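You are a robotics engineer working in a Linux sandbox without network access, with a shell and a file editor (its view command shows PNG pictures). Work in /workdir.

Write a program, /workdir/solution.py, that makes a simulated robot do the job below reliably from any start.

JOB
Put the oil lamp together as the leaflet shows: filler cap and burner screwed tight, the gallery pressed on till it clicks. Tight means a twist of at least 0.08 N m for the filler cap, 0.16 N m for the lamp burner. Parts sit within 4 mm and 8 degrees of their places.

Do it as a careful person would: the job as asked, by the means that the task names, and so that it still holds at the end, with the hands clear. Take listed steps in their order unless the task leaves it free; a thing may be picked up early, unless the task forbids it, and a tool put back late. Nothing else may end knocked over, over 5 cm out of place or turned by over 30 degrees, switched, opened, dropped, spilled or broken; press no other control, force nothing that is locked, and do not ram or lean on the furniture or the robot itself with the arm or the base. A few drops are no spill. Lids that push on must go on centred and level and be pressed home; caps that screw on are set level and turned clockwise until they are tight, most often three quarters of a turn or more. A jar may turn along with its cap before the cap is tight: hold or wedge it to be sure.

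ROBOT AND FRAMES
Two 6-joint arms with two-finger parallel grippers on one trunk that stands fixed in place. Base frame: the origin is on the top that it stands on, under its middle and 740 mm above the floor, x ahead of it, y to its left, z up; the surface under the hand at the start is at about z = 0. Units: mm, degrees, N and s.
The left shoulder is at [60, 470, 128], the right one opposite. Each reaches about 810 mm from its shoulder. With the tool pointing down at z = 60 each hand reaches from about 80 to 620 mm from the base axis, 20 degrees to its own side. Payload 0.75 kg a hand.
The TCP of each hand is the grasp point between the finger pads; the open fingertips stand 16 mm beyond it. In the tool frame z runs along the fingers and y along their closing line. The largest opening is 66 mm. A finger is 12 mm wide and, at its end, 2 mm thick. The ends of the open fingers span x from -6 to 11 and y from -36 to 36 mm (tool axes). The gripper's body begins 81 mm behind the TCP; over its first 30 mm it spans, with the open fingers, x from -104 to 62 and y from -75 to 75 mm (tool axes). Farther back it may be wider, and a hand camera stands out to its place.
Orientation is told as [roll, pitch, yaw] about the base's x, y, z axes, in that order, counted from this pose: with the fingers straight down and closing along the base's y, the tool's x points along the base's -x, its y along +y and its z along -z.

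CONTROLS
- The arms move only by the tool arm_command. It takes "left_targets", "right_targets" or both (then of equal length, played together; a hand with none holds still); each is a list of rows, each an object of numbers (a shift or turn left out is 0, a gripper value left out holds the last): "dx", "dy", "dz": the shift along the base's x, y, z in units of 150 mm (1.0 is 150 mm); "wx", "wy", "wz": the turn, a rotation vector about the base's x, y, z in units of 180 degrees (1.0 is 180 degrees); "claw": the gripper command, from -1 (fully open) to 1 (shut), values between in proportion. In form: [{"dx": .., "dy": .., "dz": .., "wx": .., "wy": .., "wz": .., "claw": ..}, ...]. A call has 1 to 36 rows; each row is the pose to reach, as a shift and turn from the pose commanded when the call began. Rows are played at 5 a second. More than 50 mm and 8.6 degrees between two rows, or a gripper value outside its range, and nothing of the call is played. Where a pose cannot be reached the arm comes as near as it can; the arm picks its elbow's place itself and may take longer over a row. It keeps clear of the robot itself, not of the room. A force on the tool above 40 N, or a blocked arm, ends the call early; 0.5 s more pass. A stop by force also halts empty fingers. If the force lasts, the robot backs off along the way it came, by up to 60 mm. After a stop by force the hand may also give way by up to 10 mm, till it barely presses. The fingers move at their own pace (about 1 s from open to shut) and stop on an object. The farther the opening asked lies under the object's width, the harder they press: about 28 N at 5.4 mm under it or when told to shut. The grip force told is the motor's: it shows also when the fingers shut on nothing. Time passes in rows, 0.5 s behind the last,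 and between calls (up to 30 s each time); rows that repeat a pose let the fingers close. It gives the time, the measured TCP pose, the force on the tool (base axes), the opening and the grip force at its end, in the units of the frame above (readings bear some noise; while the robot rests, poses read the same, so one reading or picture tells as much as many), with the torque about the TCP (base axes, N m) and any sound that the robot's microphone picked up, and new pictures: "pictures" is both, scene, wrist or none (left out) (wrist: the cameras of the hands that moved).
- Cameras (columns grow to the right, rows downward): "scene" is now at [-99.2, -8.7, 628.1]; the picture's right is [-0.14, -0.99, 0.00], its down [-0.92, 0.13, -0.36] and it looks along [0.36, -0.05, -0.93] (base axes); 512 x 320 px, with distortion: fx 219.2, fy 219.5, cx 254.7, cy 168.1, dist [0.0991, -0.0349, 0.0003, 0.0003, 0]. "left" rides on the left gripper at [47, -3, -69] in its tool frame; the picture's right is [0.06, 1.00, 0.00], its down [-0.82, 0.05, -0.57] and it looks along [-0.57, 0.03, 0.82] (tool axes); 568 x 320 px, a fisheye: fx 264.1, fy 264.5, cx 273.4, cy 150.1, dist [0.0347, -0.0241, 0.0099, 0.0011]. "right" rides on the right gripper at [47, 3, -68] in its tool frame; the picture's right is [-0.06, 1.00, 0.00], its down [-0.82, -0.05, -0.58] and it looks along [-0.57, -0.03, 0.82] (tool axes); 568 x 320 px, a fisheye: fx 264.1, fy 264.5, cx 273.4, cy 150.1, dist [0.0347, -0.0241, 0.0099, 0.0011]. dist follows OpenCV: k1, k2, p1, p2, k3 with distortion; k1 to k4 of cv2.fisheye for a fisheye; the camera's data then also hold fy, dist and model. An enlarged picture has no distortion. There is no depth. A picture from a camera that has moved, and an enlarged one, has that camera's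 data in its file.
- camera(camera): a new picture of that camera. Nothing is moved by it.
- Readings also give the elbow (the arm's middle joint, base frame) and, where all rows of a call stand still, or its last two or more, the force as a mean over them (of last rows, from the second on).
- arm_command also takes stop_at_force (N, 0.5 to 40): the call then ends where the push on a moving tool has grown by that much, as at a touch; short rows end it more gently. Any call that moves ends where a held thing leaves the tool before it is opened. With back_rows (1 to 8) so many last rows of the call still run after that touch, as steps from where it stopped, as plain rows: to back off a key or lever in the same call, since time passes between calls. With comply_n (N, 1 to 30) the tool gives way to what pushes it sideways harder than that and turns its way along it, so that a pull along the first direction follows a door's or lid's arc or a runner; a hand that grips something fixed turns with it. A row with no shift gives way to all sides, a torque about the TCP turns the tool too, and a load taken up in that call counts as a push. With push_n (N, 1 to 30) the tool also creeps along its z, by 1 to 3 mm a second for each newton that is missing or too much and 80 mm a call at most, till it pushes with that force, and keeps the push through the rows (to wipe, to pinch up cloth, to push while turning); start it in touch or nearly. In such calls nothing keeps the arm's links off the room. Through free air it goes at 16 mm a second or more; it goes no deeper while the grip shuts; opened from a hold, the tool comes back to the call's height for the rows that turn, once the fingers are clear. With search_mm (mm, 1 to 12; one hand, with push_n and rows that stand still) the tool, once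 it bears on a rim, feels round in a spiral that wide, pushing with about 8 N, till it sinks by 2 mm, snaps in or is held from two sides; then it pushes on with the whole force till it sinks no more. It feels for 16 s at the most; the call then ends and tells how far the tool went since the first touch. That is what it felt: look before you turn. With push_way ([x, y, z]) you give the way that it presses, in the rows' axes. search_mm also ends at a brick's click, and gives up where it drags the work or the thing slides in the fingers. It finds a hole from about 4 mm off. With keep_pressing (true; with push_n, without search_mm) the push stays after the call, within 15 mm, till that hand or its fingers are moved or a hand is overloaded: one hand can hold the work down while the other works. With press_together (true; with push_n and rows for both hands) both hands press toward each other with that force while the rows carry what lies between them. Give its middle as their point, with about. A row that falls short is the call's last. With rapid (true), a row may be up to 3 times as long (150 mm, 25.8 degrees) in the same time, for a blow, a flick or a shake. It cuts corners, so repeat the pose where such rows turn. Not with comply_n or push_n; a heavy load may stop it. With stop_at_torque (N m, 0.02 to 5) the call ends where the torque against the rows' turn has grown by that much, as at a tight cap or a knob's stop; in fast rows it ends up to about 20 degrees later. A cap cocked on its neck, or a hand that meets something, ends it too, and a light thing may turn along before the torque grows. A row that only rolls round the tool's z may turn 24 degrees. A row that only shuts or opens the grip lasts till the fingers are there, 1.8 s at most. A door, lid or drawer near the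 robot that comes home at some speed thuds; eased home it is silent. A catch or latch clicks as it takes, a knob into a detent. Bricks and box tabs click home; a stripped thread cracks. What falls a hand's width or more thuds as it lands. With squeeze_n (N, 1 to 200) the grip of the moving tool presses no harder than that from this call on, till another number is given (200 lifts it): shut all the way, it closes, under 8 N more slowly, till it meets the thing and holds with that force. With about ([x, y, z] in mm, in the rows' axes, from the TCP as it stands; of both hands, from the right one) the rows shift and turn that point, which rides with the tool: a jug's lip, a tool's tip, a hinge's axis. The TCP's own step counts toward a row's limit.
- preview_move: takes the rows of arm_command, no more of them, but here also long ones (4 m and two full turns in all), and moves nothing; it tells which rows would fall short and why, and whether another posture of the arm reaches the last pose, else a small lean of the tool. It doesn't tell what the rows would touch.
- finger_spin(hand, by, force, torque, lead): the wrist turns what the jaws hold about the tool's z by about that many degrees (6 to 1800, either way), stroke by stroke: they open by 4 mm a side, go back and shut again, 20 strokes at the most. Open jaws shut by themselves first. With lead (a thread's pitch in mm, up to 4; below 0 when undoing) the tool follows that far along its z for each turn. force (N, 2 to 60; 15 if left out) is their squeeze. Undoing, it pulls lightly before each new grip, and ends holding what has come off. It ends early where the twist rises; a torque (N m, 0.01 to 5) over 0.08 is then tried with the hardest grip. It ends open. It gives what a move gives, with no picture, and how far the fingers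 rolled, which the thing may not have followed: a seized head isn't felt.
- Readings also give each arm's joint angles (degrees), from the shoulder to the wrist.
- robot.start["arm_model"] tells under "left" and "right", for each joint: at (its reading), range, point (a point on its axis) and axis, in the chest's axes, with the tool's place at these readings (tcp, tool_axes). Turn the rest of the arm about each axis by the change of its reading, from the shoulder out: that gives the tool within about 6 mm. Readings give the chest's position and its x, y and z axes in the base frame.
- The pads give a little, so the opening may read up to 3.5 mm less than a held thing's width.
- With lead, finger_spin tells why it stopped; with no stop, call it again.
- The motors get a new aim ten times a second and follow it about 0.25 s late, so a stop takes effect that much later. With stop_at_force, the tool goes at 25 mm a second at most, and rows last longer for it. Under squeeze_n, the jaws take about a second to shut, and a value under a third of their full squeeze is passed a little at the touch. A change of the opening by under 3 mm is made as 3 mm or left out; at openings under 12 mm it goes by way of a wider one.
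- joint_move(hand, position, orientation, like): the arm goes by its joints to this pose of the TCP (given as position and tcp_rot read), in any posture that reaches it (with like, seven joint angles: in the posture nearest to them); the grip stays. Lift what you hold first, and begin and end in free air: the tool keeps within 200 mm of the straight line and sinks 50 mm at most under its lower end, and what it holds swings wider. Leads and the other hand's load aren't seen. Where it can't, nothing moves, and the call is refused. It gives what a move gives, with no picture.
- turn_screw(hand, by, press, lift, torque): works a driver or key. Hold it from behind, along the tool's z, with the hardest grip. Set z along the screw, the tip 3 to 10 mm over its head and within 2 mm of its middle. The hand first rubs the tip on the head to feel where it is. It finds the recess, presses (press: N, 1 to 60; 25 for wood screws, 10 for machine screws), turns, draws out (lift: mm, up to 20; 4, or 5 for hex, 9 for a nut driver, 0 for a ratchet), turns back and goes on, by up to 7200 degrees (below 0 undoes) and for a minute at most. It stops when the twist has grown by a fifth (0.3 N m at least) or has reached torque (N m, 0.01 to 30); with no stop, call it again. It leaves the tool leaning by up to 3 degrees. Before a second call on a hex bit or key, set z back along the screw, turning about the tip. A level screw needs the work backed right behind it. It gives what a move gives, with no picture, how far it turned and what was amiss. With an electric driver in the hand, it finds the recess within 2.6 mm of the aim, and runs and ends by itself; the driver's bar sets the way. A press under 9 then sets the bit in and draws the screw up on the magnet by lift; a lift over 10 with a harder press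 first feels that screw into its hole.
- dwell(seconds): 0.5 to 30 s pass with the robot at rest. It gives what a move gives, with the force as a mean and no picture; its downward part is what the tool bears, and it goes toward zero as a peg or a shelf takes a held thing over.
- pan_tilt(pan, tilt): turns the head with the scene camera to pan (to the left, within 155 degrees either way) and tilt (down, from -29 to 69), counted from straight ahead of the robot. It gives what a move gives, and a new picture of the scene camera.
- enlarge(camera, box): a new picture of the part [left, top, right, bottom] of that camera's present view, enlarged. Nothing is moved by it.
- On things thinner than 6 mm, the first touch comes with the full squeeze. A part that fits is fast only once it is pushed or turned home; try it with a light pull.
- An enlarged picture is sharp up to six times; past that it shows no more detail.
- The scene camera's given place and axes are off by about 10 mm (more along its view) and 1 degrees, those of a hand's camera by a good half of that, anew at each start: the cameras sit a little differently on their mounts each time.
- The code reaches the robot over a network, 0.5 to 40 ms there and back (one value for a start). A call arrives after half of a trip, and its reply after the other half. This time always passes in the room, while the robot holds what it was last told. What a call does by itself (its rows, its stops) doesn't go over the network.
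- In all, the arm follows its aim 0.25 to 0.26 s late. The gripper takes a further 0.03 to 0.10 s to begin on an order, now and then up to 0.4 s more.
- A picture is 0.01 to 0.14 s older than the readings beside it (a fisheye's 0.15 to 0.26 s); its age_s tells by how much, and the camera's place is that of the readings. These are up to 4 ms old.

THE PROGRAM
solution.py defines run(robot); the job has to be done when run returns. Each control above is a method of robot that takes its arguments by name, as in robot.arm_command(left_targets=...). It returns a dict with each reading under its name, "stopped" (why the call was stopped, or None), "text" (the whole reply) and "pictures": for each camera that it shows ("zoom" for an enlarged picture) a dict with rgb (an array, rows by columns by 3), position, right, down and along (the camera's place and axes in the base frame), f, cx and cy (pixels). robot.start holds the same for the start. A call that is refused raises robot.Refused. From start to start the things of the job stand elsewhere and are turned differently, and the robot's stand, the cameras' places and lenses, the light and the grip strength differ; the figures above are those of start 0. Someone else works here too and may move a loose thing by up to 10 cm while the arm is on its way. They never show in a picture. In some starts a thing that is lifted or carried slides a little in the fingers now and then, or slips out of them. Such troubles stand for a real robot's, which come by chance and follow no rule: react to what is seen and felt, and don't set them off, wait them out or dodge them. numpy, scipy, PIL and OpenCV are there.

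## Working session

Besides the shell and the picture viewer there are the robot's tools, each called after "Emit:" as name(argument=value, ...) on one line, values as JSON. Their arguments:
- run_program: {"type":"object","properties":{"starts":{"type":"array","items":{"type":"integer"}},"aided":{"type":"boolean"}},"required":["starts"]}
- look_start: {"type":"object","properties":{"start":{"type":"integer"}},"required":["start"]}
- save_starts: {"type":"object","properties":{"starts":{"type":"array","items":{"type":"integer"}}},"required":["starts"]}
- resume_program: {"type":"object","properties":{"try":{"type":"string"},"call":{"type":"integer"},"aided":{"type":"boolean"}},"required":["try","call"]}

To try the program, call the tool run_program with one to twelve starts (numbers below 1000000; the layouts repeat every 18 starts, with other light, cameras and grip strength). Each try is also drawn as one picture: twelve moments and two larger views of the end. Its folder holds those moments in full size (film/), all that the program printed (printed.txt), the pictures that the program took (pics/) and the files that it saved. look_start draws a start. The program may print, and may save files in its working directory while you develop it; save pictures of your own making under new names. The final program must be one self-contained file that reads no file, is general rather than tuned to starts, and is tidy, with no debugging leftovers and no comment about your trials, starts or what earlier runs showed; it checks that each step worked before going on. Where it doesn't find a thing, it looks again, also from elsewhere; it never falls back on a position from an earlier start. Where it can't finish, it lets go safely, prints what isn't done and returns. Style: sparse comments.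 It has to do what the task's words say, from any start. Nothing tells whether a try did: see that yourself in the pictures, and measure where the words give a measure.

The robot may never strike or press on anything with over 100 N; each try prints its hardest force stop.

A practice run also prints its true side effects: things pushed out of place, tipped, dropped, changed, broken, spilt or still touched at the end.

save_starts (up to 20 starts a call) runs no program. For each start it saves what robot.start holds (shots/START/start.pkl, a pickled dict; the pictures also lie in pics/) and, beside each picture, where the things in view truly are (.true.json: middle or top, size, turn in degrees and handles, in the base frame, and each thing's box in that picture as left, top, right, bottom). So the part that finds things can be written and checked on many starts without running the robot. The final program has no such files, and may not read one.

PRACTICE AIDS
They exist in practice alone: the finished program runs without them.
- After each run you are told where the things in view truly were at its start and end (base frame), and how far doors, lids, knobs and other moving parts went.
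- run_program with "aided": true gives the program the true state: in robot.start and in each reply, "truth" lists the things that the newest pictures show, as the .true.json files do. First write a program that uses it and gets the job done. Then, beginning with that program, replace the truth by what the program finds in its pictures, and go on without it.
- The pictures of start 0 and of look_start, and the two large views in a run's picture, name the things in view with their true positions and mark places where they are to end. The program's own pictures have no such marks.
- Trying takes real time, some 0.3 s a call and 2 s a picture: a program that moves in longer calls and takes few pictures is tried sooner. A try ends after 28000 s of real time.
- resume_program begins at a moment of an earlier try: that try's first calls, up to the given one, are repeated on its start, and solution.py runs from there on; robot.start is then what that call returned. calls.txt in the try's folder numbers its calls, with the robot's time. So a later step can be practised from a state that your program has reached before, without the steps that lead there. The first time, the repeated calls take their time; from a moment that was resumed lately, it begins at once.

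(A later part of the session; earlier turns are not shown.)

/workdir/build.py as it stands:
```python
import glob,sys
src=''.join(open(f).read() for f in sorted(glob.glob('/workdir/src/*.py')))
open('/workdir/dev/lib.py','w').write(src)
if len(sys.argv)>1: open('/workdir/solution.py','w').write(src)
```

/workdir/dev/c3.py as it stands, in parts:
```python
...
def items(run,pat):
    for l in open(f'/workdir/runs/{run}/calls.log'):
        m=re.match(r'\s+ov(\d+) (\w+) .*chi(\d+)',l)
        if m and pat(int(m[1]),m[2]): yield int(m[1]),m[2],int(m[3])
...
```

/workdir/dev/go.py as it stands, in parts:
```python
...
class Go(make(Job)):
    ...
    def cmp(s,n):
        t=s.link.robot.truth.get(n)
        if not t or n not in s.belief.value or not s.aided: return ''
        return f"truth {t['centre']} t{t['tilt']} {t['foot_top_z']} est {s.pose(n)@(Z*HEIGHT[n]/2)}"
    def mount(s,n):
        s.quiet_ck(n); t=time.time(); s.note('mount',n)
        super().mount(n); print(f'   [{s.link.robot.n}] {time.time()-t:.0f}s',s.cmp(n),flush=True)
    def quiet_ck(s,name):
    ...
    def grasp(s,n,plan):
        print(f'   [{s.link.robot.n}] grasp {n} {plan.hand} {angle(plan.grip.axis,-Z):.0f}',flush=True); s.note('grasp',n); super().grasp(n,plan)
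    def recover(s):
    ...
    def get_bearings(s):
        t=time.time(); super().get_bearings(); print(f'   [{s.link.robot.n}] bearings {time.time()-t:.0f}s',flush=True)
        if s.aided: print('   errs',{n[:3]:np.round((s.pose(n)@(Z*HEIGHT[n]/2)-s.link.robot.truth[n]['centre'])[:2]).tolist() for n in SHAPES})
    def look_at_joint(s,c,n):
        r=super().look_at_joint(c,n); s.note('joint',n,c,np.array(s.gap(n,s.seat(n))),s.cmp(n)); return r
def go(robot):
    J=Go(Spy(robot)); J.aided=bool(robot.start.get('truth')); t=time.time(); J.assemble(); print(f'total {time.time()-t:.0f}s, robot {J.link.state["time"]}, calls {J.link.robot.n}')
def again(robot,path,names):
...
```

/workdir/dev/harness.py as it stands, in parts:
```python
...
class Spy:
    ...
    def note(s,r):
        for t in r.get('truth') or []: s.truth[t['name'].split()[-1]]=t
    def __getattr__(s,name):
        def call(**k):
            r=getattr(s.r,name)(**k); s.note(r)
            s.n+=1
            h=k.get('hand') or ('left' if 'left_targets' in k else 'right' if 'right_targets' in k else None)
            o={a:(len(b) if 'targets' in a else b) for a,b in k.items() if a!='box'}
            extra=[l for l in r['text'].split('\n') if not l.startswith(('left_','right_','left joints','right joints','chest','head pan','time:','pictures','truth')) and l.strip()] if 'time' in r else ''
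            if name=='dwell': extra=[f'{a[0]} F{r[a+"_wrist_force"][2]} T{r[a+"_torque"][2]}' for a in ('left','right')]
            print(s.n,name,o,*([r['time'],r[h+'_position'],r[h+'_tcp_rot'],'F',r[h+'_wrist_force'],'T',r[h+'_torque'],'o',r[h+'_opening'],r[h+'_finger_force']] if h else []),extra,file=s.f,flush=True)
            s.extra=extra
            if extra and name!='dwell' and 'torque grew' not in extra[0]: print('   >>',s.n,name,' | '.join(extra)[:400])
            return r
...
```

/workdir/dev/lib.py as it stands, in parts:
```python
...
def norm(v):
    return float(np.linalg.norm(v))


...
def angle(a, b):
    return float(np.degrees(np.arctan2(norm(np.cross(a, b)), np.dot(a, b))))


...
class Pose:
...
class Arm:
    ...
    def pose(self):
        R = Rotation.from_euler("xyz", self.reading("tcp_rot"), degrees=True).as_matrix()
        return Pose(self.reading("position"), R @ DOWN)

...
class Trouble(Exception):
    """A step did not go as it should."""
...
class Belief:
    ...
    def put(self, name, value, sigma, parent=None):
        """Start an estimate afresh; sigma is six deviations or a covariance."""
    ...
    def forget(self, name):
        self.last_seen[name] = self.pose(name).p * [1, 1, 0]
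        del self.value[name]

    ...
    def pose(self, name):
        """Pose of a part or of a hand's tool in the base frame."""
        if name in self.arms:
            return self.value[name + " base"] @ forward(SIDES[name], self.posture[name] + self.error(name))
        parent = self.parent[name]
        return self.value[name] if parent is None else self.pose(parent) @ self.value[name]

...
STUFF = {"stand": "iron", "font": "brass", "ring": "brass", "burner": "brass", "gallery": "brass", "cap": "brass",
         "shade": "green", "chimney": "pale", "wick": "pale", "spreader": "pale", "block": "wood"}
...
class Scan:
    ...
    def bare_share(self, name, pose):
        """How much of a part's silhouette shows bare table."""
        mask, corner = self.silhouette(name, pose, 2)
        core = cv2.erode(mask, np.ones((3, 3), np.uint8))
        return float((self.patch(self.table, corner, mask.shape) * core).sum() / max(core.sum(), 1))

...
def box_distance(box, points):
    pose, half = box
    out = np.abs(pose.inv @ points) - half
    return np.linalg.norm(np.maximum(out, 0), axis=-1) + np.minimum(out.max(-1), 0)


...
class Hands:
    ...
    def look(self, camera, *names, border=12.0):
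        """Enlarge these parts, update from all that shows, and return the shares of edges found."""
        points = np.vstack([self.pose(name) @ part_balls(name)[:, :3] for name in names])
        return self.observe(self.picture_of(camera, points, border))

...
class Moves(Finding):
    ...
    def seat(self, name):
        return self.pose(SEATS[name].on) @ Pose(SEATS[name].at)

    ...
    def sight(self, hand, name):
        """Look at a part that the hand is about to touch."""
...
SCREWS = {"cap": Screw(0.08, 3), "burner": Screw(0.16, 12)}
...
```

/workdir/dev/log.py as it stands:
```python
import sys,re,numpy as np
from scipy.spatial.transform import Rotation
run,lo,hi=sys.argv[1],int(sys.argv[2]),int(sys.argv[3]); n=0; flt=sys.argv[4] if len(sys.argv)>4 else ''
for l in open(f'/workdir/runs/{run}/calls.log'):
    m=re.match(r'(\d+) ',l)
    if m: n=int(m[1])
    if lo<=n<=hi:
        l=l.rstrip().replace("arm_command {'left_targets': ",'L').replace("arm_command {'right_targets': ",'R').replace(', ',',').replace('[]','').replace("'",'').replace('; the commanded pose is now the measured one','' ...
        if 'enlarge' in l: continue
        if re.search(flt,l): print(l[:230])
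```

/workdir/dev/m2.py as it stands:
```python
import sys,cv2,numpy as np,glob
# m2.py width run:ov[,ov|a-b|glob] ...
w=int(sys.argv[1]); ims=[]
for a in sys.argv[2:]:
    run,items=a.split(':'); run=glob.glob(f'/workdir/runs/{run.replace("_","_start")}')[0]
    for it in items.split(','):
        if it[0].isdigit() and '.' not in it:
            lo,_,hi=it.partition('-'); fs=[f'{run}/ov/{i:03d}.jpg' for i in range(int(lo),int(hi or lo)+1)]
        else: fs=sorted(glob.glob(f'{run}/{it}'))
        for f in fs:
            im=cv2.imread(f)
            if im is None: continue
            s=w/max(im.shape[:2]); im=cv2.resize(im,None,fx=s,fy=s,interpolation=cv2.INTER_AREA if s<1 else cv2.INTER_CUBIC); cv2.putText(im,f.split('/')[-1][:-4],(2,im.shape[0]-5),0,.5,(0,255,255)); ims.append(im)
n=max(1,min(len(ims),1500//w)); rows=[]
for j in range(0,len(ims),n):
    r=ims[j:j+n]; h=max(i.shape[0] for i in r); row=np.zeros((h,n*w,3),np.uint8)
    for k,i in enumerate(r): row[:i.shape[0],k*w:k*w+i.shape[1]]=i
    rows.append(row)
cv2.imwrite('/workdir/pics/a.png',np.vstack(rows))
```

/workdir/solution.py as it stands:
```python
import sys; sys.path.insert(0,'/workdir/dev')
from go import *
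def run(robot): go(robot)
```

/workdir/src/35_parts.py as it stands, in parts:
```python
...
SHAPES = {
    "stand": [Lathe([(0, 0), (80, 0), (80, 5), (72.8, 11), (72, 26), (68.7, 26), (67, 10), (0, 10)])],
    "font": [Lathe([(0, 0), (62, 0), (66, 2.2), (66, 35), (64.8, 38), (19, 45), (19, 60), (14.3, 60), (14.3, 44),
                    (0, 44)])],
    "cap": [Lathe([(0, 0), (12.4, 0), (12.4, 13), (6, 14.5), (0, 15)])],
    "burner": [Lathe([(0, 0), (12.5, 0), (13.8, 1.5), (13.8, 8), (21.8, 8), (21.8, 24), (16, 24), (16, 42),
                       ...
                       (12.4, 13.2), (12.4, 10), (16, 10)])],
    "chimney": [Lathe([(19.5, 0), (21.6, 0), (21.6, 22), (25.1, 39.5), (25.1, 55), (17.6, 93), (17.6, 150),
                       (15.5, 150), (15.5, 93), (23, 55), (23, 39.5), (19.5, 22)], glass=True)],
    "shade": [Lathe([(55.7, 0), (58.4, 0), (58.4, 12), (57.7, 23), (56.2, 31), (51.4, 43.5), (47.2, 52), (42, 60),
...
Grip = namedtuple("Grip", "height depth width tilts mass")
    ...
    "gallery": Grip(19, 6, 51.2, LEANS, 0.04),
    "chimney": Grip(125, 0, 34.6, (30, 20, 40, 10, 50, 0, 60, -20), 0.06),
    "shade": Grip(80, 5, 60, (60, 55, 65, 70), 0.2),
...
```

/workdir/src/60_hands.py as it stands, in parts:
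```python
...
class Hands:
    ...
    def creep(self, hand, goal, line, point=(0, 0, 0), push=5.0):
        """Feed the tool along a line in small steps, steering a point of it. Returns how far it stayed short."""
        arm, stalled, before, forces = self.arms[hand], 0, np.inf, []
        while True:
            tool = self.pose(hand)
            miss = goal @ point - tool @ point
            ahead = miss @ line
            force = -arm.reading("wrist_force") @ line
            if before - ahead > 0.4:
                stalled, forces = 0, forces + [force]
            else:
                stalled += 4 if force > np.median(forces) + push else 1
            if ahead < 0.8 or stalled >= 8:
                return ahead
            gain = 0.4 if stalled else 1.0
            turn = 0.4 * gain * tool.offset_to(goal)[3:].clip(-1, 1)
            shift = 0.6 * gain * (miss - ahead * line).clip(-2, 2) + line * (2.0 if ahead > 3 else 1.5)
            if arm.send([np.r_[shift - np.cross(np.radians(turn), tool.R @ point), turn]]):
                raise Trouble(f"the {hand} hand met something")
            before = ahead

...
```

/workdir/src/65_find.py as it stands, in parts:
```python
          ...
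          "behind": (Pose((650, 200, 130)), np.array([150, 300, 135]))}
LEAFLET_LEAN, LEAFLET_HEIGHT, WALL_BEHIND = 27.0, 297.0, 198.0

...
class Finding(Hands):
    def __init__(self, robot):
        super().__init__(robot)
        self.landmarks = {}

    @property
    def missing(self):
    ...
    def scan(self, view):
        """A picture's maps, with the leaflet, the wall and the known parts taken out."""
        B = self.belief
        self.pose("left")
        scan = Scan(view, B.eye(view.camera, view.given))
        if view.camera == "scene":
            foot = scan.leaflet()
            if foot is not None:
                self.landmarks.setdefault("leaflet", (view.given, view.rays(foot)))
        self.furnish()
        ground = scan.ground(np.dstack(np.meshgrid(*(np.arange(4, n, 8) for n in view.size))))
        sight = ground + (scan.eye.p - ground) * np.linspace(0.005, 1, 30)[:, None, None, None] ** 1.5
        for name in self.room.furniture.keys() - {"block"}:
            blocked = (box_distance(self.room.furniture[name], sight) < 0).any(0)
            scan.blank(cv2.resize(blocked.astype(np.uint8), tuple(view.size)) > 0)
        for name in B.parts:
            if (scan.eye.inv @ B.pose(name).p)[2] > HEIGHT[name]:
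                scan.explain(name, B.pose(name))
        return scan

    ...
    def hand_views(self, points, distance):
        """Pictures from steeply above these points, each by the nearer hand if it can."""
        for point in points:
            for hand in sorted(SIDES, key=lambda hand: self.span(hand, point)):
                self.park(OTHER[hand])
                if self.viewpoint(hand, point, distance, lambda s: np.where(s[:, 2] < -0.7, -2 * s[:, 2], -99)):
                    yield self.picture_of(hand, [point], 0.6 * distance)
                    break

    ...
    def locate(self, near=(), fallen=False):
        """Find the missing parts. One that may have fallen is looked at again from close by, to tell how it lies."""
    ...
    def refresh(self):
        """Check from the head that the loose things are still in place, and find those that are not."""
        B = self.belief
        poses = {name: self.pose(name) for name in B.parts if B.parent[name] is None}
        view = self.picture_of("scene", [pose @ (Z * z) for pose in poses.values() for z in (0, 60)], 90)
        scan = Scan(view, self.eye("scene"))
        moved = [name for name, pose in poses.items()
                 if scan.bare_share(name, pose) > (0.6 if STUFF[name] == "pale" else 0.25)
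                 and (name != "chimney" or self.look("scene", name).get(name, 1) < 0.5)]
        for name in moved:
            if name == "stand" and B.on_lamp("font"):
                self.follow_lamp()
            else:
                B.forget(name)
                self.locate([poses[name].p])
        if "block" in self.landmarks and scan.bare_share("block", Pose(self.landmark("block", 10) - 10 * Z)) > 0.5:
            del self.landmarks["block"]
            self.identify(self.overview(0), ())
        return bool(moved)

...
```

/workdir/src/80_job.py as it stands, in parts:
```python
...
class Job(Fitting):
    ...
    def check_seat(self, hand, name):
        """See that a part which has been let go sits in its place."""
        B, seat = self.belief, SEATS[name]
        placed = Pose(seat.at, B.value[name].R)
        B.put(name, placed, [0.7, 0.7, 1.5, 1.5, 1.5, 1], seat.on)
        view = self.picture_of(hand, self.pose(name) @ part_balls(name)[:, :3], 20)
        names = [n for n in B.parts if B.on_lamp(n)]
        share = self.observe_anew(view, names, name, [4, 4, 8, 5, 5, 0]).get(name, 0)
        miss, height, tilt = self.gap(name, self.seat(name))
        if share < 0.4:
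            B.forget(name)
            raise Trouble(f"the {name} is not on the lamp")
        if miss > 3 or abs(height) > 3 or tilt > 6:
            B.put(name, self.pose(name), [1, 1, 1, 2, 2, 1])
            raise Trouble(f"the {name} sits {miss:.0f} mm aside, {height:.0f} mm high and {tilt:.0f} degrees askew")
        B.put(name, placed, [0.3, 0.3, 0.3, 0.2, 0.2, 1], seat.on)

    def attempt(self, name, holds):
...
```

```bash
cd /workdir && python3 - <<'E'
def sub(f,a,b,n=1):
    s=open(f).read(); assert s.count(a)>=1,(f,a); open(f,'w').write(s.replace(a,b) if n==0 else s.replace(a,b,n))
sub('src/35_parts.py','[(19.5, 0), (21.6, 0)','[(19, 0), (21.6, 0)')
sub('src/35_parts.py','(15.5, 150), (15.5, 93), (23, 55), (23, 39.5), (19.5, 22)]','(15, 150), (15, 93), (22.5, 55), (22.5, 39.5), (19, 22)]')
sub('src/35_parts.py','Grip(125, 0, 34.6,','Grip(125, 0, 35.2,')
sub('src/65_find.py','''        self.landmarks = {}
''','''        self.landmarks = {}
        self.sheer = {name: 0.6 if STUFF[name] == "pale" else 0.25 for name in SHAPES}
''')
sub('src/65_find.py','''        moved = [name for name, pose in poses.items()
                 if scan.bare_share(name, pose) > (0.6 if STUFF[name] == "pale" else 0.25)
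                 and (name != "chimney" or self.look("scene", name).get(name, 1) < 0.5)]
''','''        bare = {name: scan.bare_share(name, pose) for name, pose in poses.items()}
        moved = [name for name in poses if bare[name] > self.sheer[name]
                 and (name != "chimney" or self.look("scene", name).get(name, 1) < 0.5)]
''')
sub('src/65_find.py','''                self.locate([poses[name].p])
''','''                self.locate([poses[name].p])
            if norm(self.pose(name).p - poses[name].p) < 8:
                self.sheer[name] = bare[name] + 0.15
''')
sub('src/65_find.py','''        """Pictures from steeply above these points, each by the nearer hand if it can."""
        for point in points:
''','''        """Pictures from above these points, each by the nearer hand if it can; glass shows best at a slant."""
        def steepness(sight):
            liked = 0.75 if "chimney" in self.missing else 1
            return np.where(sight[:, 2] < -0.65, -3 * np.abs(sight[:, 2] + liked), -99)

        for point in points:
''')
sub('src/65_find.py','lambda s: np.where(s[:, 2] < -0.7, -2 * s[:, 2], -99)','steepness')
sub('src/65_find.py','''        for name in self.room.furniture.keys() - {"block"}:
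            blocked = (box_distance(self.room.furniture[name], sight) < 0).any(0)
''','''        for box in [MAST_FOOT] + [box for name, box in self.room.furniture.items() if name != "block"]:
            blocked = (box_distance(box, sight) < 0).any(0)
''')
sub('src/65_find.py','''LEAFLET_LEAN,''','''MAST_FOOT = Pose((0, 0, 20)), np.array([40, 40, 25])
LEAFLET_LEAN,''')
sub('src/80_job.py','''        if share < 0.4:
            B.forget(name)
            raise Trouble(f"the {name} is not on the lamp")
        if miss > 3 or abs(height) > 3 or tilt > 6:
            B.put(name, self.pose(name), [1, 1, 1, 2, 2, 1])
            raise Trouble(f"the {name} sits {miss:.0f} mm aside, {height:.0f} mm high and {tilt:.0f} degrees askew")
        B.put(name, placed, [0.3, 0.3, 0.3, 0.2, 0.2, 1], seat.on)
''','''        fast = name in SCREWS or name == "gallery"
        if share < 0.4 and not fast:
            B.forget(name)
            raise Trouble(f"the {name} is not on the lamp")
        if (miss > 3 or abs(height) > 3 or tilt > 6) and not fast:
            B.put(name, self.pose(name), [1, 1, 1, 2, 2, 1])
            raise Trouble(f"the {name} sits {miss:.0f} mm aside, {height:.0f} mm high and {tilt:.0f} degrees askew")
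        B.put(name, placed, [0.3, 0.3, 0.3, 0.2, 0.2, 1], seat.on)
        if height > 3:
            raise Trouble(f"the {name} still stands {height:.0f} mm high")
''')
E
python3 build.py; python3 dev/log.py 042_start40 550 572 | cut -c1-150 | grep -v recover; python3 dev/m2.py 370 042_40:112-119
```

```text
550 L8} 750.9 [438.9,71.6,67.8] [0.7,-9.9,-54.7] F [-0.7,0.1,-3.9] T [-0.25,-0.12,-0.02] o 17.5 25.9 
551 L18} 755.2 [316.2,-6.9,192.2] [-0.1,-10.5,-52.0] F [-7.4,14.0,-5.6] T [-0.27,-0.16,-0.05] o 17.5 26.2 
   ov111 left f749 fon88 bur73 rin93 wic92 spr97
# joint spreader left [ 4.7 39.8  2.4] truth [314.0,-8.0,169.0] t2 [152.0,186.0] est [312.   -8.4 168.6]
553 R24} 761.3 [301.4,-68.9,171.7] [-7.7,-64.0,83.2] F [-4.7,-7.5,-1.0] T [0.14,0.04,0.13] o 66.0 0.0 
554 L7} 763.3 [322.7,-5.8,187.9] [2.2,-10.1,-52.3] F [8.6,-13.8,5.8] T [0.19,0.12,0.0] o 17.5 26.1 
   ov112 left f731 fon96 bur75 rin90 wic94 spr93
# joint spreader left [ 3.9 35.2  0.4] truth [322.0,-6.0,164.0] t0 [148.0,181.0] est [319.2  -6.6 164.1]
   ov113 right f754 bur82 rin85 wic92 spr85
   ov114 right f754 bur82 rin85 wic89 spr85
# joint spreader right [ 3.1 35.8  1. ] truth [321.0,-6.0,164.0] t0 [148.0,181.0] est [318.6  -6.2 164.6]
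557 L7} 766.4 [321.0,-5.2,178.4] [2.6,-10.9,-52.4] F [8.2,-15.0,4.8] T [0.22,0.2,-0.02] o 17.5 26.3 
   ov115 left f755 fon97 bur77 rin89 wic94 spr99
# joint spreader left [ 2.3 25.8  0.9] truth [320.0,-5.0,155.0] t1 [138.0,171.0] est [317.5  -5.8 154.6]
   ov116 right f820 bur84 rin84 wic97 spr78
   ov117 right f820 bur84 rin86 wic97 spr78
# joint spreader right [ 2.3 26.1  2.3] truth [320.0,-5.0,155.0] t1 [138.0,171.0] est [317.1  -5.3 154.9]
560 L1} 768.4 [320.2,-4.6,178.5] [2.6,-10.8,-52.5] F [0.9,-0.1,-2.1] T [-0.22,-0.08,-0.02] o 17.5 26.1 
561 L1} 769.2 [319.8,-5.2,178.4] [2.6,-10.8,-52.4] F [6.2,-13.3,5.1] T [0.19,0.12,0.0] o 17.5 26.1 
562 L1} 769.9 [319.4,-5.4,178.1] [2.6,-10.8,-52.4] F [6.7,-11.9,4.5] T [0.23,0.14,0.03] o 17.5 25.5 
563 L1} 770.6 [318.4,-4.3,177.9] [2.5,-10.5,-52.4] F [-3.7,6.6,-6.0] T [-0.2,-0.13,-0.01] o 17.5 26.6 
564 L1} 771.4 [318.4,-4.3,178.0] [2.5,-10.5,-52.4] F [1.8,-3.0,1.4] T [0.17,0.02,0.01] o 17.5 26.4 
565 L1} 772.1 [318.1,-4.6,178.1] [2.4,-10.5,-52.4] F [-5.7,10.7,-5.3] T [-0.19,-0.14,-0.02] o 17.5 25.7 
566 L1} 772.9 [318.1,-4.7,178.3] [2.4,-10.5,-52.4] F [-4.4,7.7,-1.9] T [0.09,0.0,0.03] o 17.5 26.6 
567 L1} 773.7 [318.2,-5.2,178.8] [2.4,-10.5,-52.4] F [-2.8,5.2,-2.7] T [-0.04,-0.01,0.03] o 17.5 26.0 
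   ov118 left f780 fon93 bur77 rin88 wic95 spr100
# joint spreader left [ 0.7 26.4  0.5] truth [317.0,-5.0,155.0] t0 [139.0,171.0] est [314.5  -5.7 155.2]
   ov119 right f809 bur83 rin82 wic96 spr88
# joint spreader right [ 1.  26.3  0.3] truth [317.0,-5.0,155.0] t0 [139.0,171.0] est [314.4  -5.8 155.1]
570 L1} 775.4 [318.0,-4.4,178.5] [2.5,-10.4,-52.4] F [1.6,-3.3,0.5] T [-0.06,0.03,-0.03] o 17.5 26.2 
571 L6} 777.1 [317.5,-3.6,182.6] [2.5,-10.2,-52.3] F [-5.9,11.9,-5.5] T [-0.23,-0.1,-0.04] o 17.5 26.1 
572 R1} 777.9 [303.5,-67.4,173.7] [-9.0,-64.2,84.3] F [0.0,-0.4,-0.5] T [0.1,0.05,0.05] o 66.0 0.1 
```

View /workdir/pics/a.png

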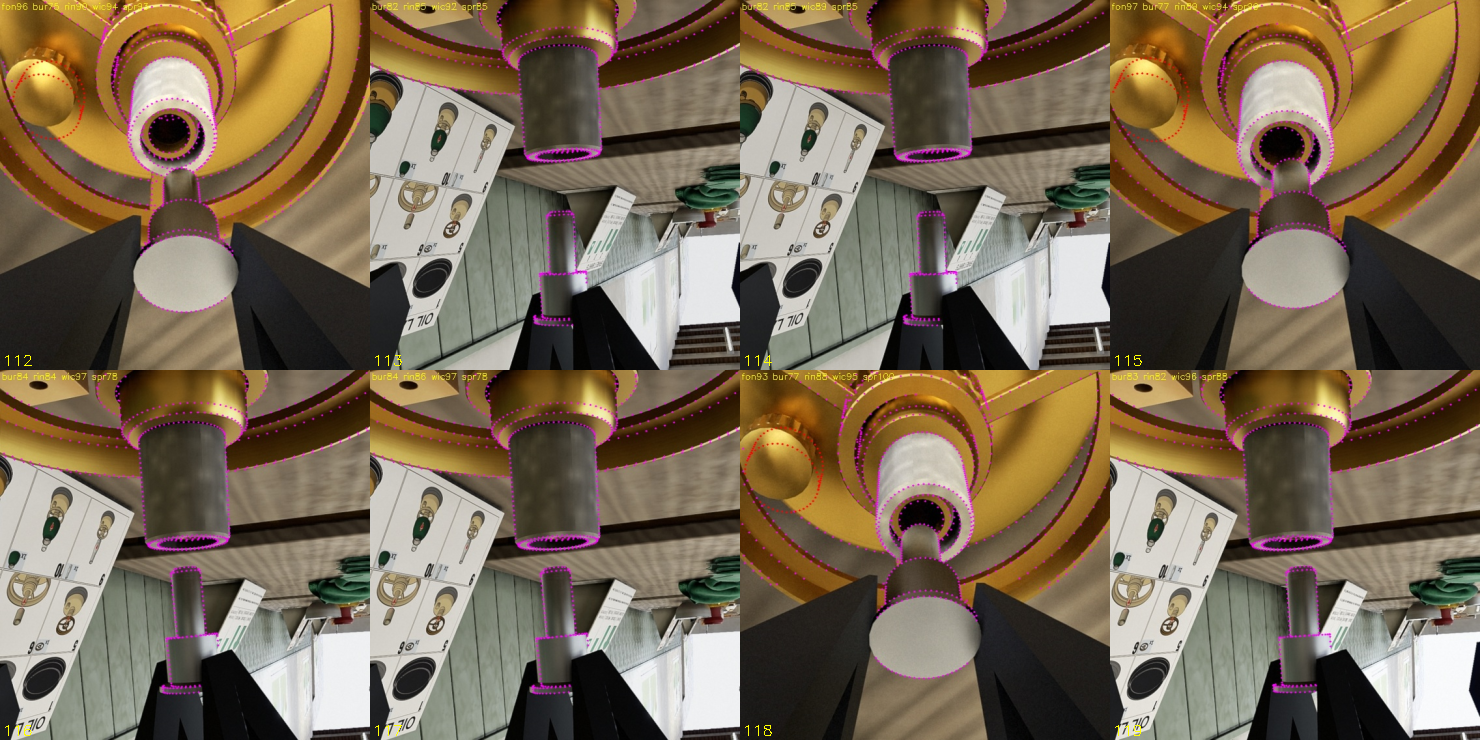

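```bash
cd /workdir && cat > dev/sub.py <<'E'
def sub(f,a,b,n=1):
    f='/workdir/src/'+f; s=open(f).read(); assert s.count(a)>=1,(f,a); open(f,'w').write(s.replace(a,b) if n==0 else s.replace(a,b,n))
E
cd dev; python3 - <<'E'
from sub import sub
sub('60_hands.py','stalled += 4 if force','stalled += 9 if force')
sub('60_hands.py','stalled >= 8','stalled >= 18')
s=open('go.py').read()
s=s.replace("super().mount(n); print(f'   [{s.link.robot.n}] {time.time()-t:.0f}s',s.cmp(n),flush=True)","super().mount(n); s.note('mounted',n,s.cmp(n))")
s=s.replace("print(f'   [{s.link.robot.n}] grasp {n} {plan.hand} {angle(plan.grip.axis,-Z):.0f}',flush=True); s.note('grasp',n);","s.note('grasp',n,plan.hand,round(angle(plan.grip.axis,-Z)));")
s=s.replace("print(f'   [{s.link.robot.n}] bearings {time.time()-t:.0f}s',flush=True)","s.note('bearings')").replace("if s.aided: print('   errs'","if s.aided: s.note('errs'")
s=s.replace("def go(robot):\n","""import builtins
def qprint(*a,**k):
    t=' '.join(map(str,a))
    if t.endswith('is on.'): return
    if 'bore a twist' in t: return builtins.print(t.split()[1][0]+t.split()[-3],end=' ')
    builtins.print(*a,**k)
lib.print=qprint
def go(robot):
""")
open('go.py','w').write(s)
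s=open('harness.py').read()
s=s.replace("if extra and name!='dwell' and 'torque grew' not in extra[0]:","if extra and name!='dwell' and 'torque grew' not in extra[0] and 'left the tool' not in extra[0] and extra!=['heard: snap']:")
open('harness.py','w').write(s)
E
cd ..; python3 build.py; rm -f runs/03[0-9]_start*/ov/*.pkl
```

```text
(no output)
```

Emit:
run_program(starts=[73,63,46,48,50,51,52,53], aided=true)

```text
start 73: the program ran to its end; ended at 370 s after 362 calls; force stops 0; side effects: none; picture: runs/043_start73/film.png
truly, at the start (base frame, mm): iron lamp stand middle [175.0, 60.0, 13.0], turned -88.0 degrees; brass lamp font middle [-26.0, 303.0, 30.0], turned 95.0 degrees; shade ring middle [196.0, 338.0, 6.0], turned -83.0 degrees; round wick middle [354.0, -52.0, 13.0], turned -55.0 degrees; flame spreader middle [202.0, -69.0, 16.0], turned 84.0 degrees; glass chimney middle [-159.0, -80.0, 75.0], turned 72.0 degrees; green lamp shade middle [227.0, -208.0, 44.0], turned 96.0 degrees; filler cap middle [49.0, 68.0, 8.0], turned -126.0 degrees; lamp burner middle [22.0, -105.0, 14.0], turned -152.0 degrees; chimney gallery middle [30.0, -291.0, 14.0], turned -161.0 degrees; oil lamp leaflet middle [456.0, 340.0, 133.0], turned -92.0 degrees; drilled block middle [283.0, 180.0, 10.0], turned -90.0 degrees
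truly, at the end (base frame, mm): iron lamp stand middle [175.0, 60.0, 13.0], turned -88.0 degrees; brass lamp font middle [175.0, 59.0, 40.0], turned 105.0 degrees; shade ring middle [196.0, 338.0, 6.0], turned -83.0 degrees; round wick middle [354.0, -52.0, 13.0], turned -55.0 degrees; flame spreader middle [202.0, -69.0, 16.0], turned 84.0 degrees; glass chimney middle [-159.0, -80.0, 75.0], turned 72.0 degrees; green lamp shade middle [227.0, -208.0, 44.0], turned 96.0 degrees; filler cap middle [49.0, 68.0, 8.0], turned -126.0 degrees; lamp burner middle [22.0, -105.0, 14.0], turned -152.0 degrees; chimney gallery middle [30.0, -291.0, 14.0], turned -161.0 degrees; oil lamp leaflet middle [456.0, 340.0, 133.0], turned -92.0 degrees; drilled block middle [283.0, 180.0, 10.0], turned -90.0 degrees
Trying again: the fingers caught on the way to the cap.
   [112] ov34
   >> 120 arm_command left hand out of reach, approached as far as the arm can: row 8 (row 8: the arm would meet the robot's body; short by 5.0 mm and 0.0 degrees)
Trying again: the fingers caught on the way to the cap.
   [145] ov36
   >> 153 arm_command left hand out of reach, approached as far as the arm can: row 9 (row 9: the arm would meet the robot's body; short by 5.0 mm and 0.0 degrees)
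Trying again: the fingers caught on the way to the cap.
   [177] ov38
Trying again: the fingers caught on the way to the cap.
   [207] ov40
   >> 215 arm_command left hand out of reach, approached as far as the arm can: row 8 (row 8: the arm would meet the robot's body; short by 4.0 mm and 0.0 degrees)
Trying again: the fingers caught on the way to the cap.
   [252] ov42
Trying again: the fingers caught on the way to the cap.
   [295] ov46
   >> 303 arm_command left hand out of reach, approached as far as the arm can: row 9 (row 9: the arm would meet the robot's body; short by 4.0 mm and 0.0 degrees)
Trying again: the fingers caught on the way to the cap.
   [325] ov48
   >> 333 arm_command left hand out of reach, approached as far as the arm can: row 8 (row 8: the arm would meet the robot's body; short by 6.0 mm and 0.0 degrees)
Giving up: the fingers caught on the way to the cap.
Not put on: cap, burner, ring, wick, spreader, gallery, chimney, shade.
   [358] ov50
total 335s, robot 369.9, calls 362

start 63: the program ran to its end; ended at 1188 s after 942 calls; force stops 0; side effects: none; picture: runs/043_start63/film.png
truly, at the start (base frame, mm): iron lamp stand middle [456.0, 51.0, 13.0], turned -98.0 degrees; brass lamp font middle [299.0, 259.0, 30.0], turned -83.0 degrees; shade ring middle [466.0, 321.0, 6.0], turned -11.0 degrees; round wick middle [225.0, -222.0, 13.0], turned -151.0 degrees; flame spreader middle [312.0, 113.0, 16.0], turned 122.0 degrees; glass chimney middle [422.0, -143.0, 75.0], turned 9.0 degrees; green lamp shade middle [452.0, -273.0, 44.0], turned 106.0 degrees; filler cap middle [215.0, 70.0, 8.0], turned 150.0 degrees; lamp burner middle [338.0, -82.0, 14.0], turned 50.0 degrees; chimney gallery middle [290.0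, 10.0, 14.0], turned 142.0 degrees; drilled block middle [483.0, 180.0, 10.0], turned -90.0 degrees; oil lamp leaflet middle [662.0, 320.0, 133.0], turned -90.0 degrees
truly, at the end (base frame, mm): iron lamp stand middle [427.0, 68.0, 13.0], turned -96.0 degrees; brass lamp font middle [427.0, 68.0, 40.0], turned 109.0 degrees; shade ring middle [427.0, 68.0, 92.0], turned -68.0 degrees; flame spreader middle [428.0, 68.0, 128.0], turned 159.0 degrees; glass chimney middle [428.0, 68.0, 184.0], turned -28.0 degrees; green lamp shade middle [428.0, 67.0, 133.0], turned 99.0 degrees; filler cap middle [411.0, 116.0, 62.0], turned 153.0 degrees; lamp burner middle [421.0, 69.0, 96.0], turned -97.0 degrees; chimney gallery middle [427.0, 68.0, 110.0], turned 177.0 degrees
c0.18 c0.21 Trying again: things have been moved.
   [267] ov50
b0.28 Trying again: the fingers missed the burner.
   [445] ov75
b0.27 b0.29 Trying again: the gallery caught on the way down.
   [716] ov123
Trying again: the chimney caught on the way down.
   [842] ov147
The lamp is put together.
   [938] ov177
total 1110s, robot 1187.8, calls 942

start 46: the program ran to its end; ended at 793 s after 581 calls; force stops 0; side effects: none; picture: runs/043_start46/film.png
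truly, at the start (base frame, mm): iron lamp stand middle [313.0, 0.0, 13.0], turned -90.0 degrees; brass lamp font middle [102.0, 207.0, 30.0], turned 179.0 degrees; shade ring middle [270.0, 253.0, 6.0], turned 12.0 degrees; round wick middle [172.0, 66.0, 13.0], turned 39.0 degrees; flame spreader middle [430.0, -63.0, 16.0], turned 136.0 degrees; glass chimney middle [512.0, -79.0, 75.0], turned 130.0 degrees; green lamp shade middle [358.0, -221.0, 44.0], turned 89.0 degrees; filler cap middle [188.0, -2.0, 8.0], turned 23.0 degrees; lamp burner middle [131.0, -242.0, 14.0], turned -101.0 degrees; chimney gallery middle [139.0, -81.0, 14.0], turned 13.0 degrees; drilled block middle [433.0, 130.0, 10.0], turned -90.0 degrees; oil lamp leaflet middle [583.0, 286.0, 133.0], turned -88.0 degrees
truly, at the end (base frame, mm): iron lamp stand middle [314.0, 1.0, 13.0], turned -90.0 degrees; brass lamp font middle [313.0, 2.0, 40.0], turned 102.0 degrees; shade ring middle [314.0, 2.0, 92.0], turned 24.0 degrees; round wick middle [238.0, 90.0, 11.0], turned 42.0 degrees; flame spreader middle [430.0, -63.0, 16.0], turned 136.0 degrees; glass chimney middle [512.0, -79.0, 75.0], turned 130.0 degrees; green lamp shade middle [358.0, -221.0, 44.0], turned 89.0 degrees; filler cap middle [303.0, 51.0, 62.0], turned 65.0 degrees; lamp burner middle [316.0, -5.0, 96.0], turned 18.0 degrees; chimney gallery middle [139.0, -81.0, 14.0], turned 13.0 degrees; oil lamp leaflet middle [583.0, 286.0, 133.0], turned -88.0 degrees
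c0.16 c0.21 b0.30 b0.35 Trying again: the wick caught on the way down.
   [501] ov97
Trying again: the wick caught on the way down.
   [528] ov102
   >> 532 arm_command right hand out of reach, approached as far as the arm can: row 7 (row 7: the arm would meet the other arm; short by 12.0 mm and 1.0 degrees)
   >> 534 arm_command right hand out of reach, approached as far as the arm can: row 1 (row 1: the arm would meet the other arm; short by 6.0 mm and 1.0 degrees)
   >> 553 arm_command right hand out of reach, approached as far as the arm can: row 1 (row 1: the arm would meet the other arm; short by 29.0 mm and 3.0 degrees)
   >> 554 arm_command right hand out of reach, approached as far as the arm can: row 1 (row 1: the arm would meet the other arm; short by 12.0 mm and 1.0 degrees)
Trying again: no way to take the wick.
   [555] ov103
Trying again: no way to take the wick.
   [560] ov103
Trying again: no way to take the wick.
   [564] ov103
Trying again: no way to take the wick.
   [568] ov103
   >> 570 arm_command left hand out of reach, approached as far as the arm can: row 5 (row 5: the arm would meet the robot's body; short by 6.0 mm and 0.0 degrees)
Trying again: no way to take the wick.
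   [572] ov103
   >> 574 arm_command left hand out of reach, approached as far as the arm can: row 3 (row 3: the arm would meet the robot's body; short by 8.0 mm and 0.0 degrees)
Giving up: no way to take the wick.
Not put on: wick, spreader, gallery, chimney, shade.
   [576] ov103
total 766s, robot 792.6, calls 581

start 48: the program ran to its end; ended at 1108 s after 852 calls; force stops 0; side effects: none; picture: runs/043_start48/film.png
truly, at the start (base frame, mm): iron lamp stand middle [339.0, -66.0, 13.0], turned -87.0 degrees; brass lamp font middle [252.0, 219.0, 30.0], turned 79.0 degrees; shade ring middle [428.0, 209.0, 6.0], turned -83.0 degrees; round wick middle [170.0, -211.0, 13.0], turned -173.0 degrees; flame spreader middle [127.0, 2.0, 16.0], turned -82.0 degrees; glass chimney middle [388.0, -389.0, 75.0], turned -26.0 degrees; green lamp shade middle [603.0, -218.0, 44.0], turned 160.0 degrees; filler cap middle [349.0, -281.0, 8.0], turned -102.0 degrees; lamp burner middle [508.0, -53.0, 14.0], turned 73.0 degrees; chimney gallery middle [211.0, -295.0, 14.0], turned 140.0 degrees; drilled block middle [483.0, 80.0, 10.0], turned -90.0 degrees; oil lamp leaflet middle [659.0, 172.0, 133.0], turned -91.0 degrees
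truly, at the end (base frame, mm): iron lamp stand middle [345.0, -61.0, 13.0], turned -88.0 degrees; brass lamp font middle [346.0, -60.0, 40.0], turned -97.0 degrees; shade ring middle [347.0, -61.0, 92.0], turned -102.0 degrees; round wick middle [346.0, -61.0, 119.0], turned -168.0 degrees; flame spreader middle [346.0, -60.0, 128.0], turned -122.0 degrees; glass chimney middle [346.0, -60.0, 184.0], turned 41.0 degrees; green lamp shade middle [345.0, -61.0, 133.0], turned 179.0 degrees; filler cap middle [339.0, -110.0, 62.0], turned -170.0 degrees; lamp burner middle [350.0, -66.0, 96.0], turned 36.0 degrees; chimney gallery middle [346.0, -60.0, 110.0], turned 73.0 degrees
Trying again: the cap caught on the way down.
   [120] ov40
c0.13 c0.17 Trying again: things have been moved.
   [276] ov58
b0.26 b0.26 The lamp is put together.
   [848] ov171
total 1080s, robot 1107.7, calls 852

start 50: the program ran to its end; ended at 1056 s after 808 calls; force stops 0; side effects: none; picture: runs/043_start50/film.png
truly, at the start (base frame, mm): iron lamp stand middle [326.0, 1.0, 13.0], turned -87.0 degrees; brass lamp font middle [206.0, 294.0, 30.0], turned -104.0 degrees; shade ring middle [409.0, 306.0, 6.0], turned -95.0 degrees; round wick middle [221.0, -114.0, 13.0], turned 26.0 degrees; flame spreader middle [589.0, -72.0, 16.0], turned 17.0 degrees; glass chimney middle [476.0, -33.0, 75.0], turned -139.0 degrees; green lamp shade middle [375.0, -239.0, 44.0], turned -44.0 degrees; filler cap middle [164.0, 66.0, 8.0], turned 124.0 degrees; lamp burner middle [123.0, -142.0, 14.0], turned -73.0 degrees; chimney gallery middle [103.0, -238.0, 14.0], turned 153.0 degrees; drilled block middle [433.0, 130.0, 10.0], turned -90.0 degrees; oil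 lamp leaflet middle [610.0, 263.0, 133.0], turned -88.0 degrees
truly, at the end (base frame, mm): iron lamp stand middle [327.0, 0.0, 13.0], turned -87.0 degrees; brass lamp font middle [326.0, 1.0, 40.0], turned 87.0 degrees; shade ring middle [325.0, 1.0, 92.0], turned -94.0 degrees; round wick middle [326.0, 1.0, 119.0], turned -10.0 degrees; flame spreader middle [326.0, 1.0, 128.0], turned 59.0 degrees; glass chimney middle [325.0, 2.0, 184.0], turned -126.0 degrees; green lamp shade middle [326.0, 1.0, 133.0], turned -2.0 degrees; filler cap middle [328.0, 51.0, 62.0], turned 107.0 degrees; lamp burner middle [320.0, 5.0, 96.0], turned -128.0 degrees
c0.29 c0.23 Trying again: things have been moved.
   [255] ov53
b0.24 b0.24 The lamp is put together.
   [804] ov157
total 1023s, robot 1055.8, calls 808

start 51: the program ran to its end; ended at 1010 s after 748 calls; force stops 0; side effects: none; picture: runs/043_start51/film.png
truly, at the start (base frame, mm): iron lamp stand middle [175.0, 4.0, 13.0], turned -79.0 degrees; brass lamp font middle [145.0, 247.0, 30.0], turned -91.0 degrees; shade ring middle [308.0, 262.0, 6.0], turned -91.0 degrees; round wick middle [342.0, 54.0, 13.0], turned 119.0 degrees; flame spreader middle [245.0, -170.0, 16.0], turned -65.0 degrees; glass chimney middle [453.0, 28.0, 75.0], turned -69.0 degrees; green lamp shade middle [344.0, -288.0, 44.0], turned 65.0 degrees; filler cap middle [-22.0, -92.0, 8.0], turned 74.0 degrees; lamp burner middle [143.0, -246.0, 14.0], turned -142.0 degrees; chimney gallery middle [409.0, -106.0, 14.0], turned 102.0 degrees; drilled block middle [333.0, 130.0, 10.0], turned -90.0 degrees; oil lamp leaflet middle [501.0, 321.0, 133.0], turned -91.0 degrees
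truly, at the end (base frame, mm): iron lamp stand middle [175.0, 6.0, 13.0], turned -79.0 degrees; brass lamp font middle [175.0, 6.0, 40.0], turned -165.0 degrees; shade ring middle [175.0, 6.0, 92.0], turned -82.0 degrees; round wick middle [176.0, 7.0, 119.0], turned 112.0 degrees; flame spreader middle [175.0, 6.0, 128.0], turned -101.0 degrees; glass chimney middle [176.0, 6.0, 184.0], turned -106.0 degrees; green lamp shade middle [177.0, 7.0, 133.0], turned 121.0 degrees; filler cap middle [127.0, -6.0, 62.0], turned 44.0 degrees; chimney gallery middle [175.0, 6.0, 110.0], turned 114.0 degrees; oil lamp leaflet middle [501.0, 321.0, 133.0], turned -91.0 degrees; drilled block middle [333.0, 130.0, 10.0], turned -90.0 degrees
c0.29 c0.23 b0.25 b0.27 The lamp is put together.
   [743] ov165
total 954s, robot 1010.2, calls 748

start 52: the program ran to its end; ended at 965 s after 723 calls; force stops 0; side effects: none; picture: runs/043_start52/film.png
truly, at the start (base frame, mm): iron lamp stand middle [176.0, -17.0, 13.0], turned -167.0 degrees; brass lamp font middle [55.0, 244.0, 30.0], turned -60.0 degrees; shade ring middle [246.0, 265.0, 6.0], turned -103.0 degrees; round wick middle [302.0, -65.0, 13.0], turned -76.0 degrees; flame spreader middle [368.0, -153.0, 16.0], turned -103.0 degrees; glass chimney middle [450.0, -96.0, 75.0], turned -28.0 degrees; green lamp shade middle [261.0, -297.0, 44.0], turned -54.0 degrees; filler cap middle [-80.0, -142.0, 8.0], turned -90.0 degrees; lamp burner middle [20.0, -118.0, 34.0], turned -120.0 degrees; chimney gallery middle [110.0, -273.0, 14.0], turned 79.0 degrees; drilled block middle [333.0, 80.0, 10.0], turned -90.0 degrees; oil lamp leaflet middle [485.0, 253.0, 133.0], turned -90.0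 degrees
truly, at the end (base frame, mm): iron lamp stand middle [177.0, -15.0, 13.0], turned -167.0 degrees; brass lamp font middle [177.0, -14.0, 40.0], turned -75.0 degrees; shade ring middle [177.0, -15.0, 92.0], turned 159.0 degrees; round wick middle [177.0, -13.0, 119.0], turned -68.0 degrees; flame spreader middle [178.0, -13.0, 128.0], turned -94.0 degrees; glass chimney middle [177.0, -15.0, 184.0], turned 27.0 degrees; green lamp shade middle [178.0, -14.0, 133.0], turned 1.0 degrees; filler cap middle [190.0, -62.0, 62.0], turned 180.0 degrees; oil lamp leaflet middle [485.0, 253.0, 133.0], turned -90.0 degrees
c0.21 c0.17 b0.32 b0.31 The lamp is put together.
   [718] ov153
total 897s, robot 965.4, calls 723

start 53: the program ran to its end; ended at 898 s after 679 calls; force stops 3, the hardest at 41 N; side effects: none; picture: runs/043_start53/film.png
truly, at the start (base frame, mm): iron lamp stand middle [259.0, 116.0, 13.0], turned -93.0 degrees; brass lamp font middle [186.0, 299.0, 30.0], turned 107.0 degrees; shade ring middle [364.0, 352.0, 6.0], turned -91.0 degrees; round wick middle [65.0, 143.0, 13.0], turned 134.0 degrees; flame spreader middle [524.0, 71.0, 16.0], turned -133.0 degrees; glass chimney middle [419.0, 109.0, 75.0], turned -30.0 degrees; green lamp shade middle [403.0, -163.0, 44.0], turned -1.0 degrees; filler cap middle [142.0, -140.0, 8.0], turned -166.0 degrees; lamp burner middle [230.0, -59.0, 14.0], turned 65.0 degrees; chimney gallery middle [181.0, -224.0, 14.0], turned 50.0 degrees; oil lamp leaflet middle [545.0, 374.0, 133.0], turned -89.0 degrees; drilled block middle [383.0, 230.0, 10.0], turned -90.0 degrees
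truly, at the end (base frame, mm): iron lamp stand middle [259.0, 115.0, 13.0], turned -93.0 degrees; brass lamp font middle [259.0, 116.0, 40.0], turned 69.0 degrees; shade ring middle [259.0, 116.0, 92.0], turned -167.0 degrees; round wick middle [259.0, 116.0, 119.0], turned 145.0 degrees; flame spreader middle [258.0, 117.0, 128.0], turned 166.0 degrees; glass chimney middle [419.0, 109.0, 75.0], turned -30.0 degrees; green lamp shade middle [403.0, -163.0, 44.0], turned -1.0 degrees; filler cap middle [276.0, 163.0, 62.0], turned -87.0 degrees; lamp burner middle [259.0, 123.0, 96.0], turned -177.0 degrees; chimney gallery middle [71.0, 132.0, 14.0], turned 179.0 degrees; oil lamp leaflet middle [545.0, 374.0, 133.0], turned -89.0 degrees; drilled block middle [383.0, 230.0, 10.0], turned -90.0 degrees
.0 mm and 0.0 degrees)
   >> 663 arm_command right hand out of reach, approached as far as the arm can: row 1 (row 1: the arm would meet the other arm; short by 13.0 mm and 0.0 degrees)
Trying again: no clear way for the left arm.
   [663] ov142
   >> 665 arm_command left hand out of reach, approached as far as the arm can: row 1 (row 1: the arm would meet the other arm; short by 8.0 mm and 1.0 degrees)
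   >> 666 arm_command right hand out of reach, approached as far as the arm can: row 1 (row 1: the arm would meet the other arm; short by 6.0 mm and 1.0 degrees)
   >> 667 arm_command stops so far: 1, the hardest at 40 N | stopped in row 5 (right hand): the force on the tool passed its limit at 40 N (the readings are from after the stop) (hand on the other arm); the commanded pose is now the measured one
The right hand could not draw back: stopped in row 5 (right hand): the force on the tool passed its limit at 40 N (the readings are from after the stop) (hand on the other arm); the commanded pose is now the measured one.
   >> 669 arm_command stops so far: 2, the hardest at 41 N | stopped in row 4 (right hand): the force on the tool passed its limit at 41 N (the readings are from after the stop) (hand on the other arm); the commanded pose is now the measured one
Trying again: stopped in row 4 (right hand): the force on the tool passed its limit at 41 N (the readings are from after the stop) (hand on the other arm); the commanded pose is now the measured one.
   [669] ov142
   >> 670 arm_command stops so far: 2, the hardest at 41 N
   >> 671 arm_command stops so far: 2, the hardest at 41 N
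   >> 672 arm_command stops so far: 2, the hardest at 41 N
   >> 674 arm_command stops so far: 3, the hardest at 41 N | stopped in row 6 (right hand): the force on the tool passed its limit at 40 N (the readings are from after the stop) (hand on the other arm); the commanded pose is now the measured one
Giving up: stopped in row 6 (right hand): the force on the tool passed its limit at 40 N (the readings are from after the stop) (hand on the other arm); the commanded pose is now the measured one.
Not put on: gallery, chimney, shade.
   [674] ov142
   >> 675 arm_command stops so far: 3, the hardest at 41 N
   >> 676 arm_command stops so far: 3, the hardest at 41 N
   >> 677 arm_command stops so far: 3, the hardest at 41 N
   >> 678 arm_command stops so far: 3, the hardest at 41 N
   >> 679 arm_command stops so far: 3, the hardest at 41 N
total 888s, robot 898.3, calls 679
```

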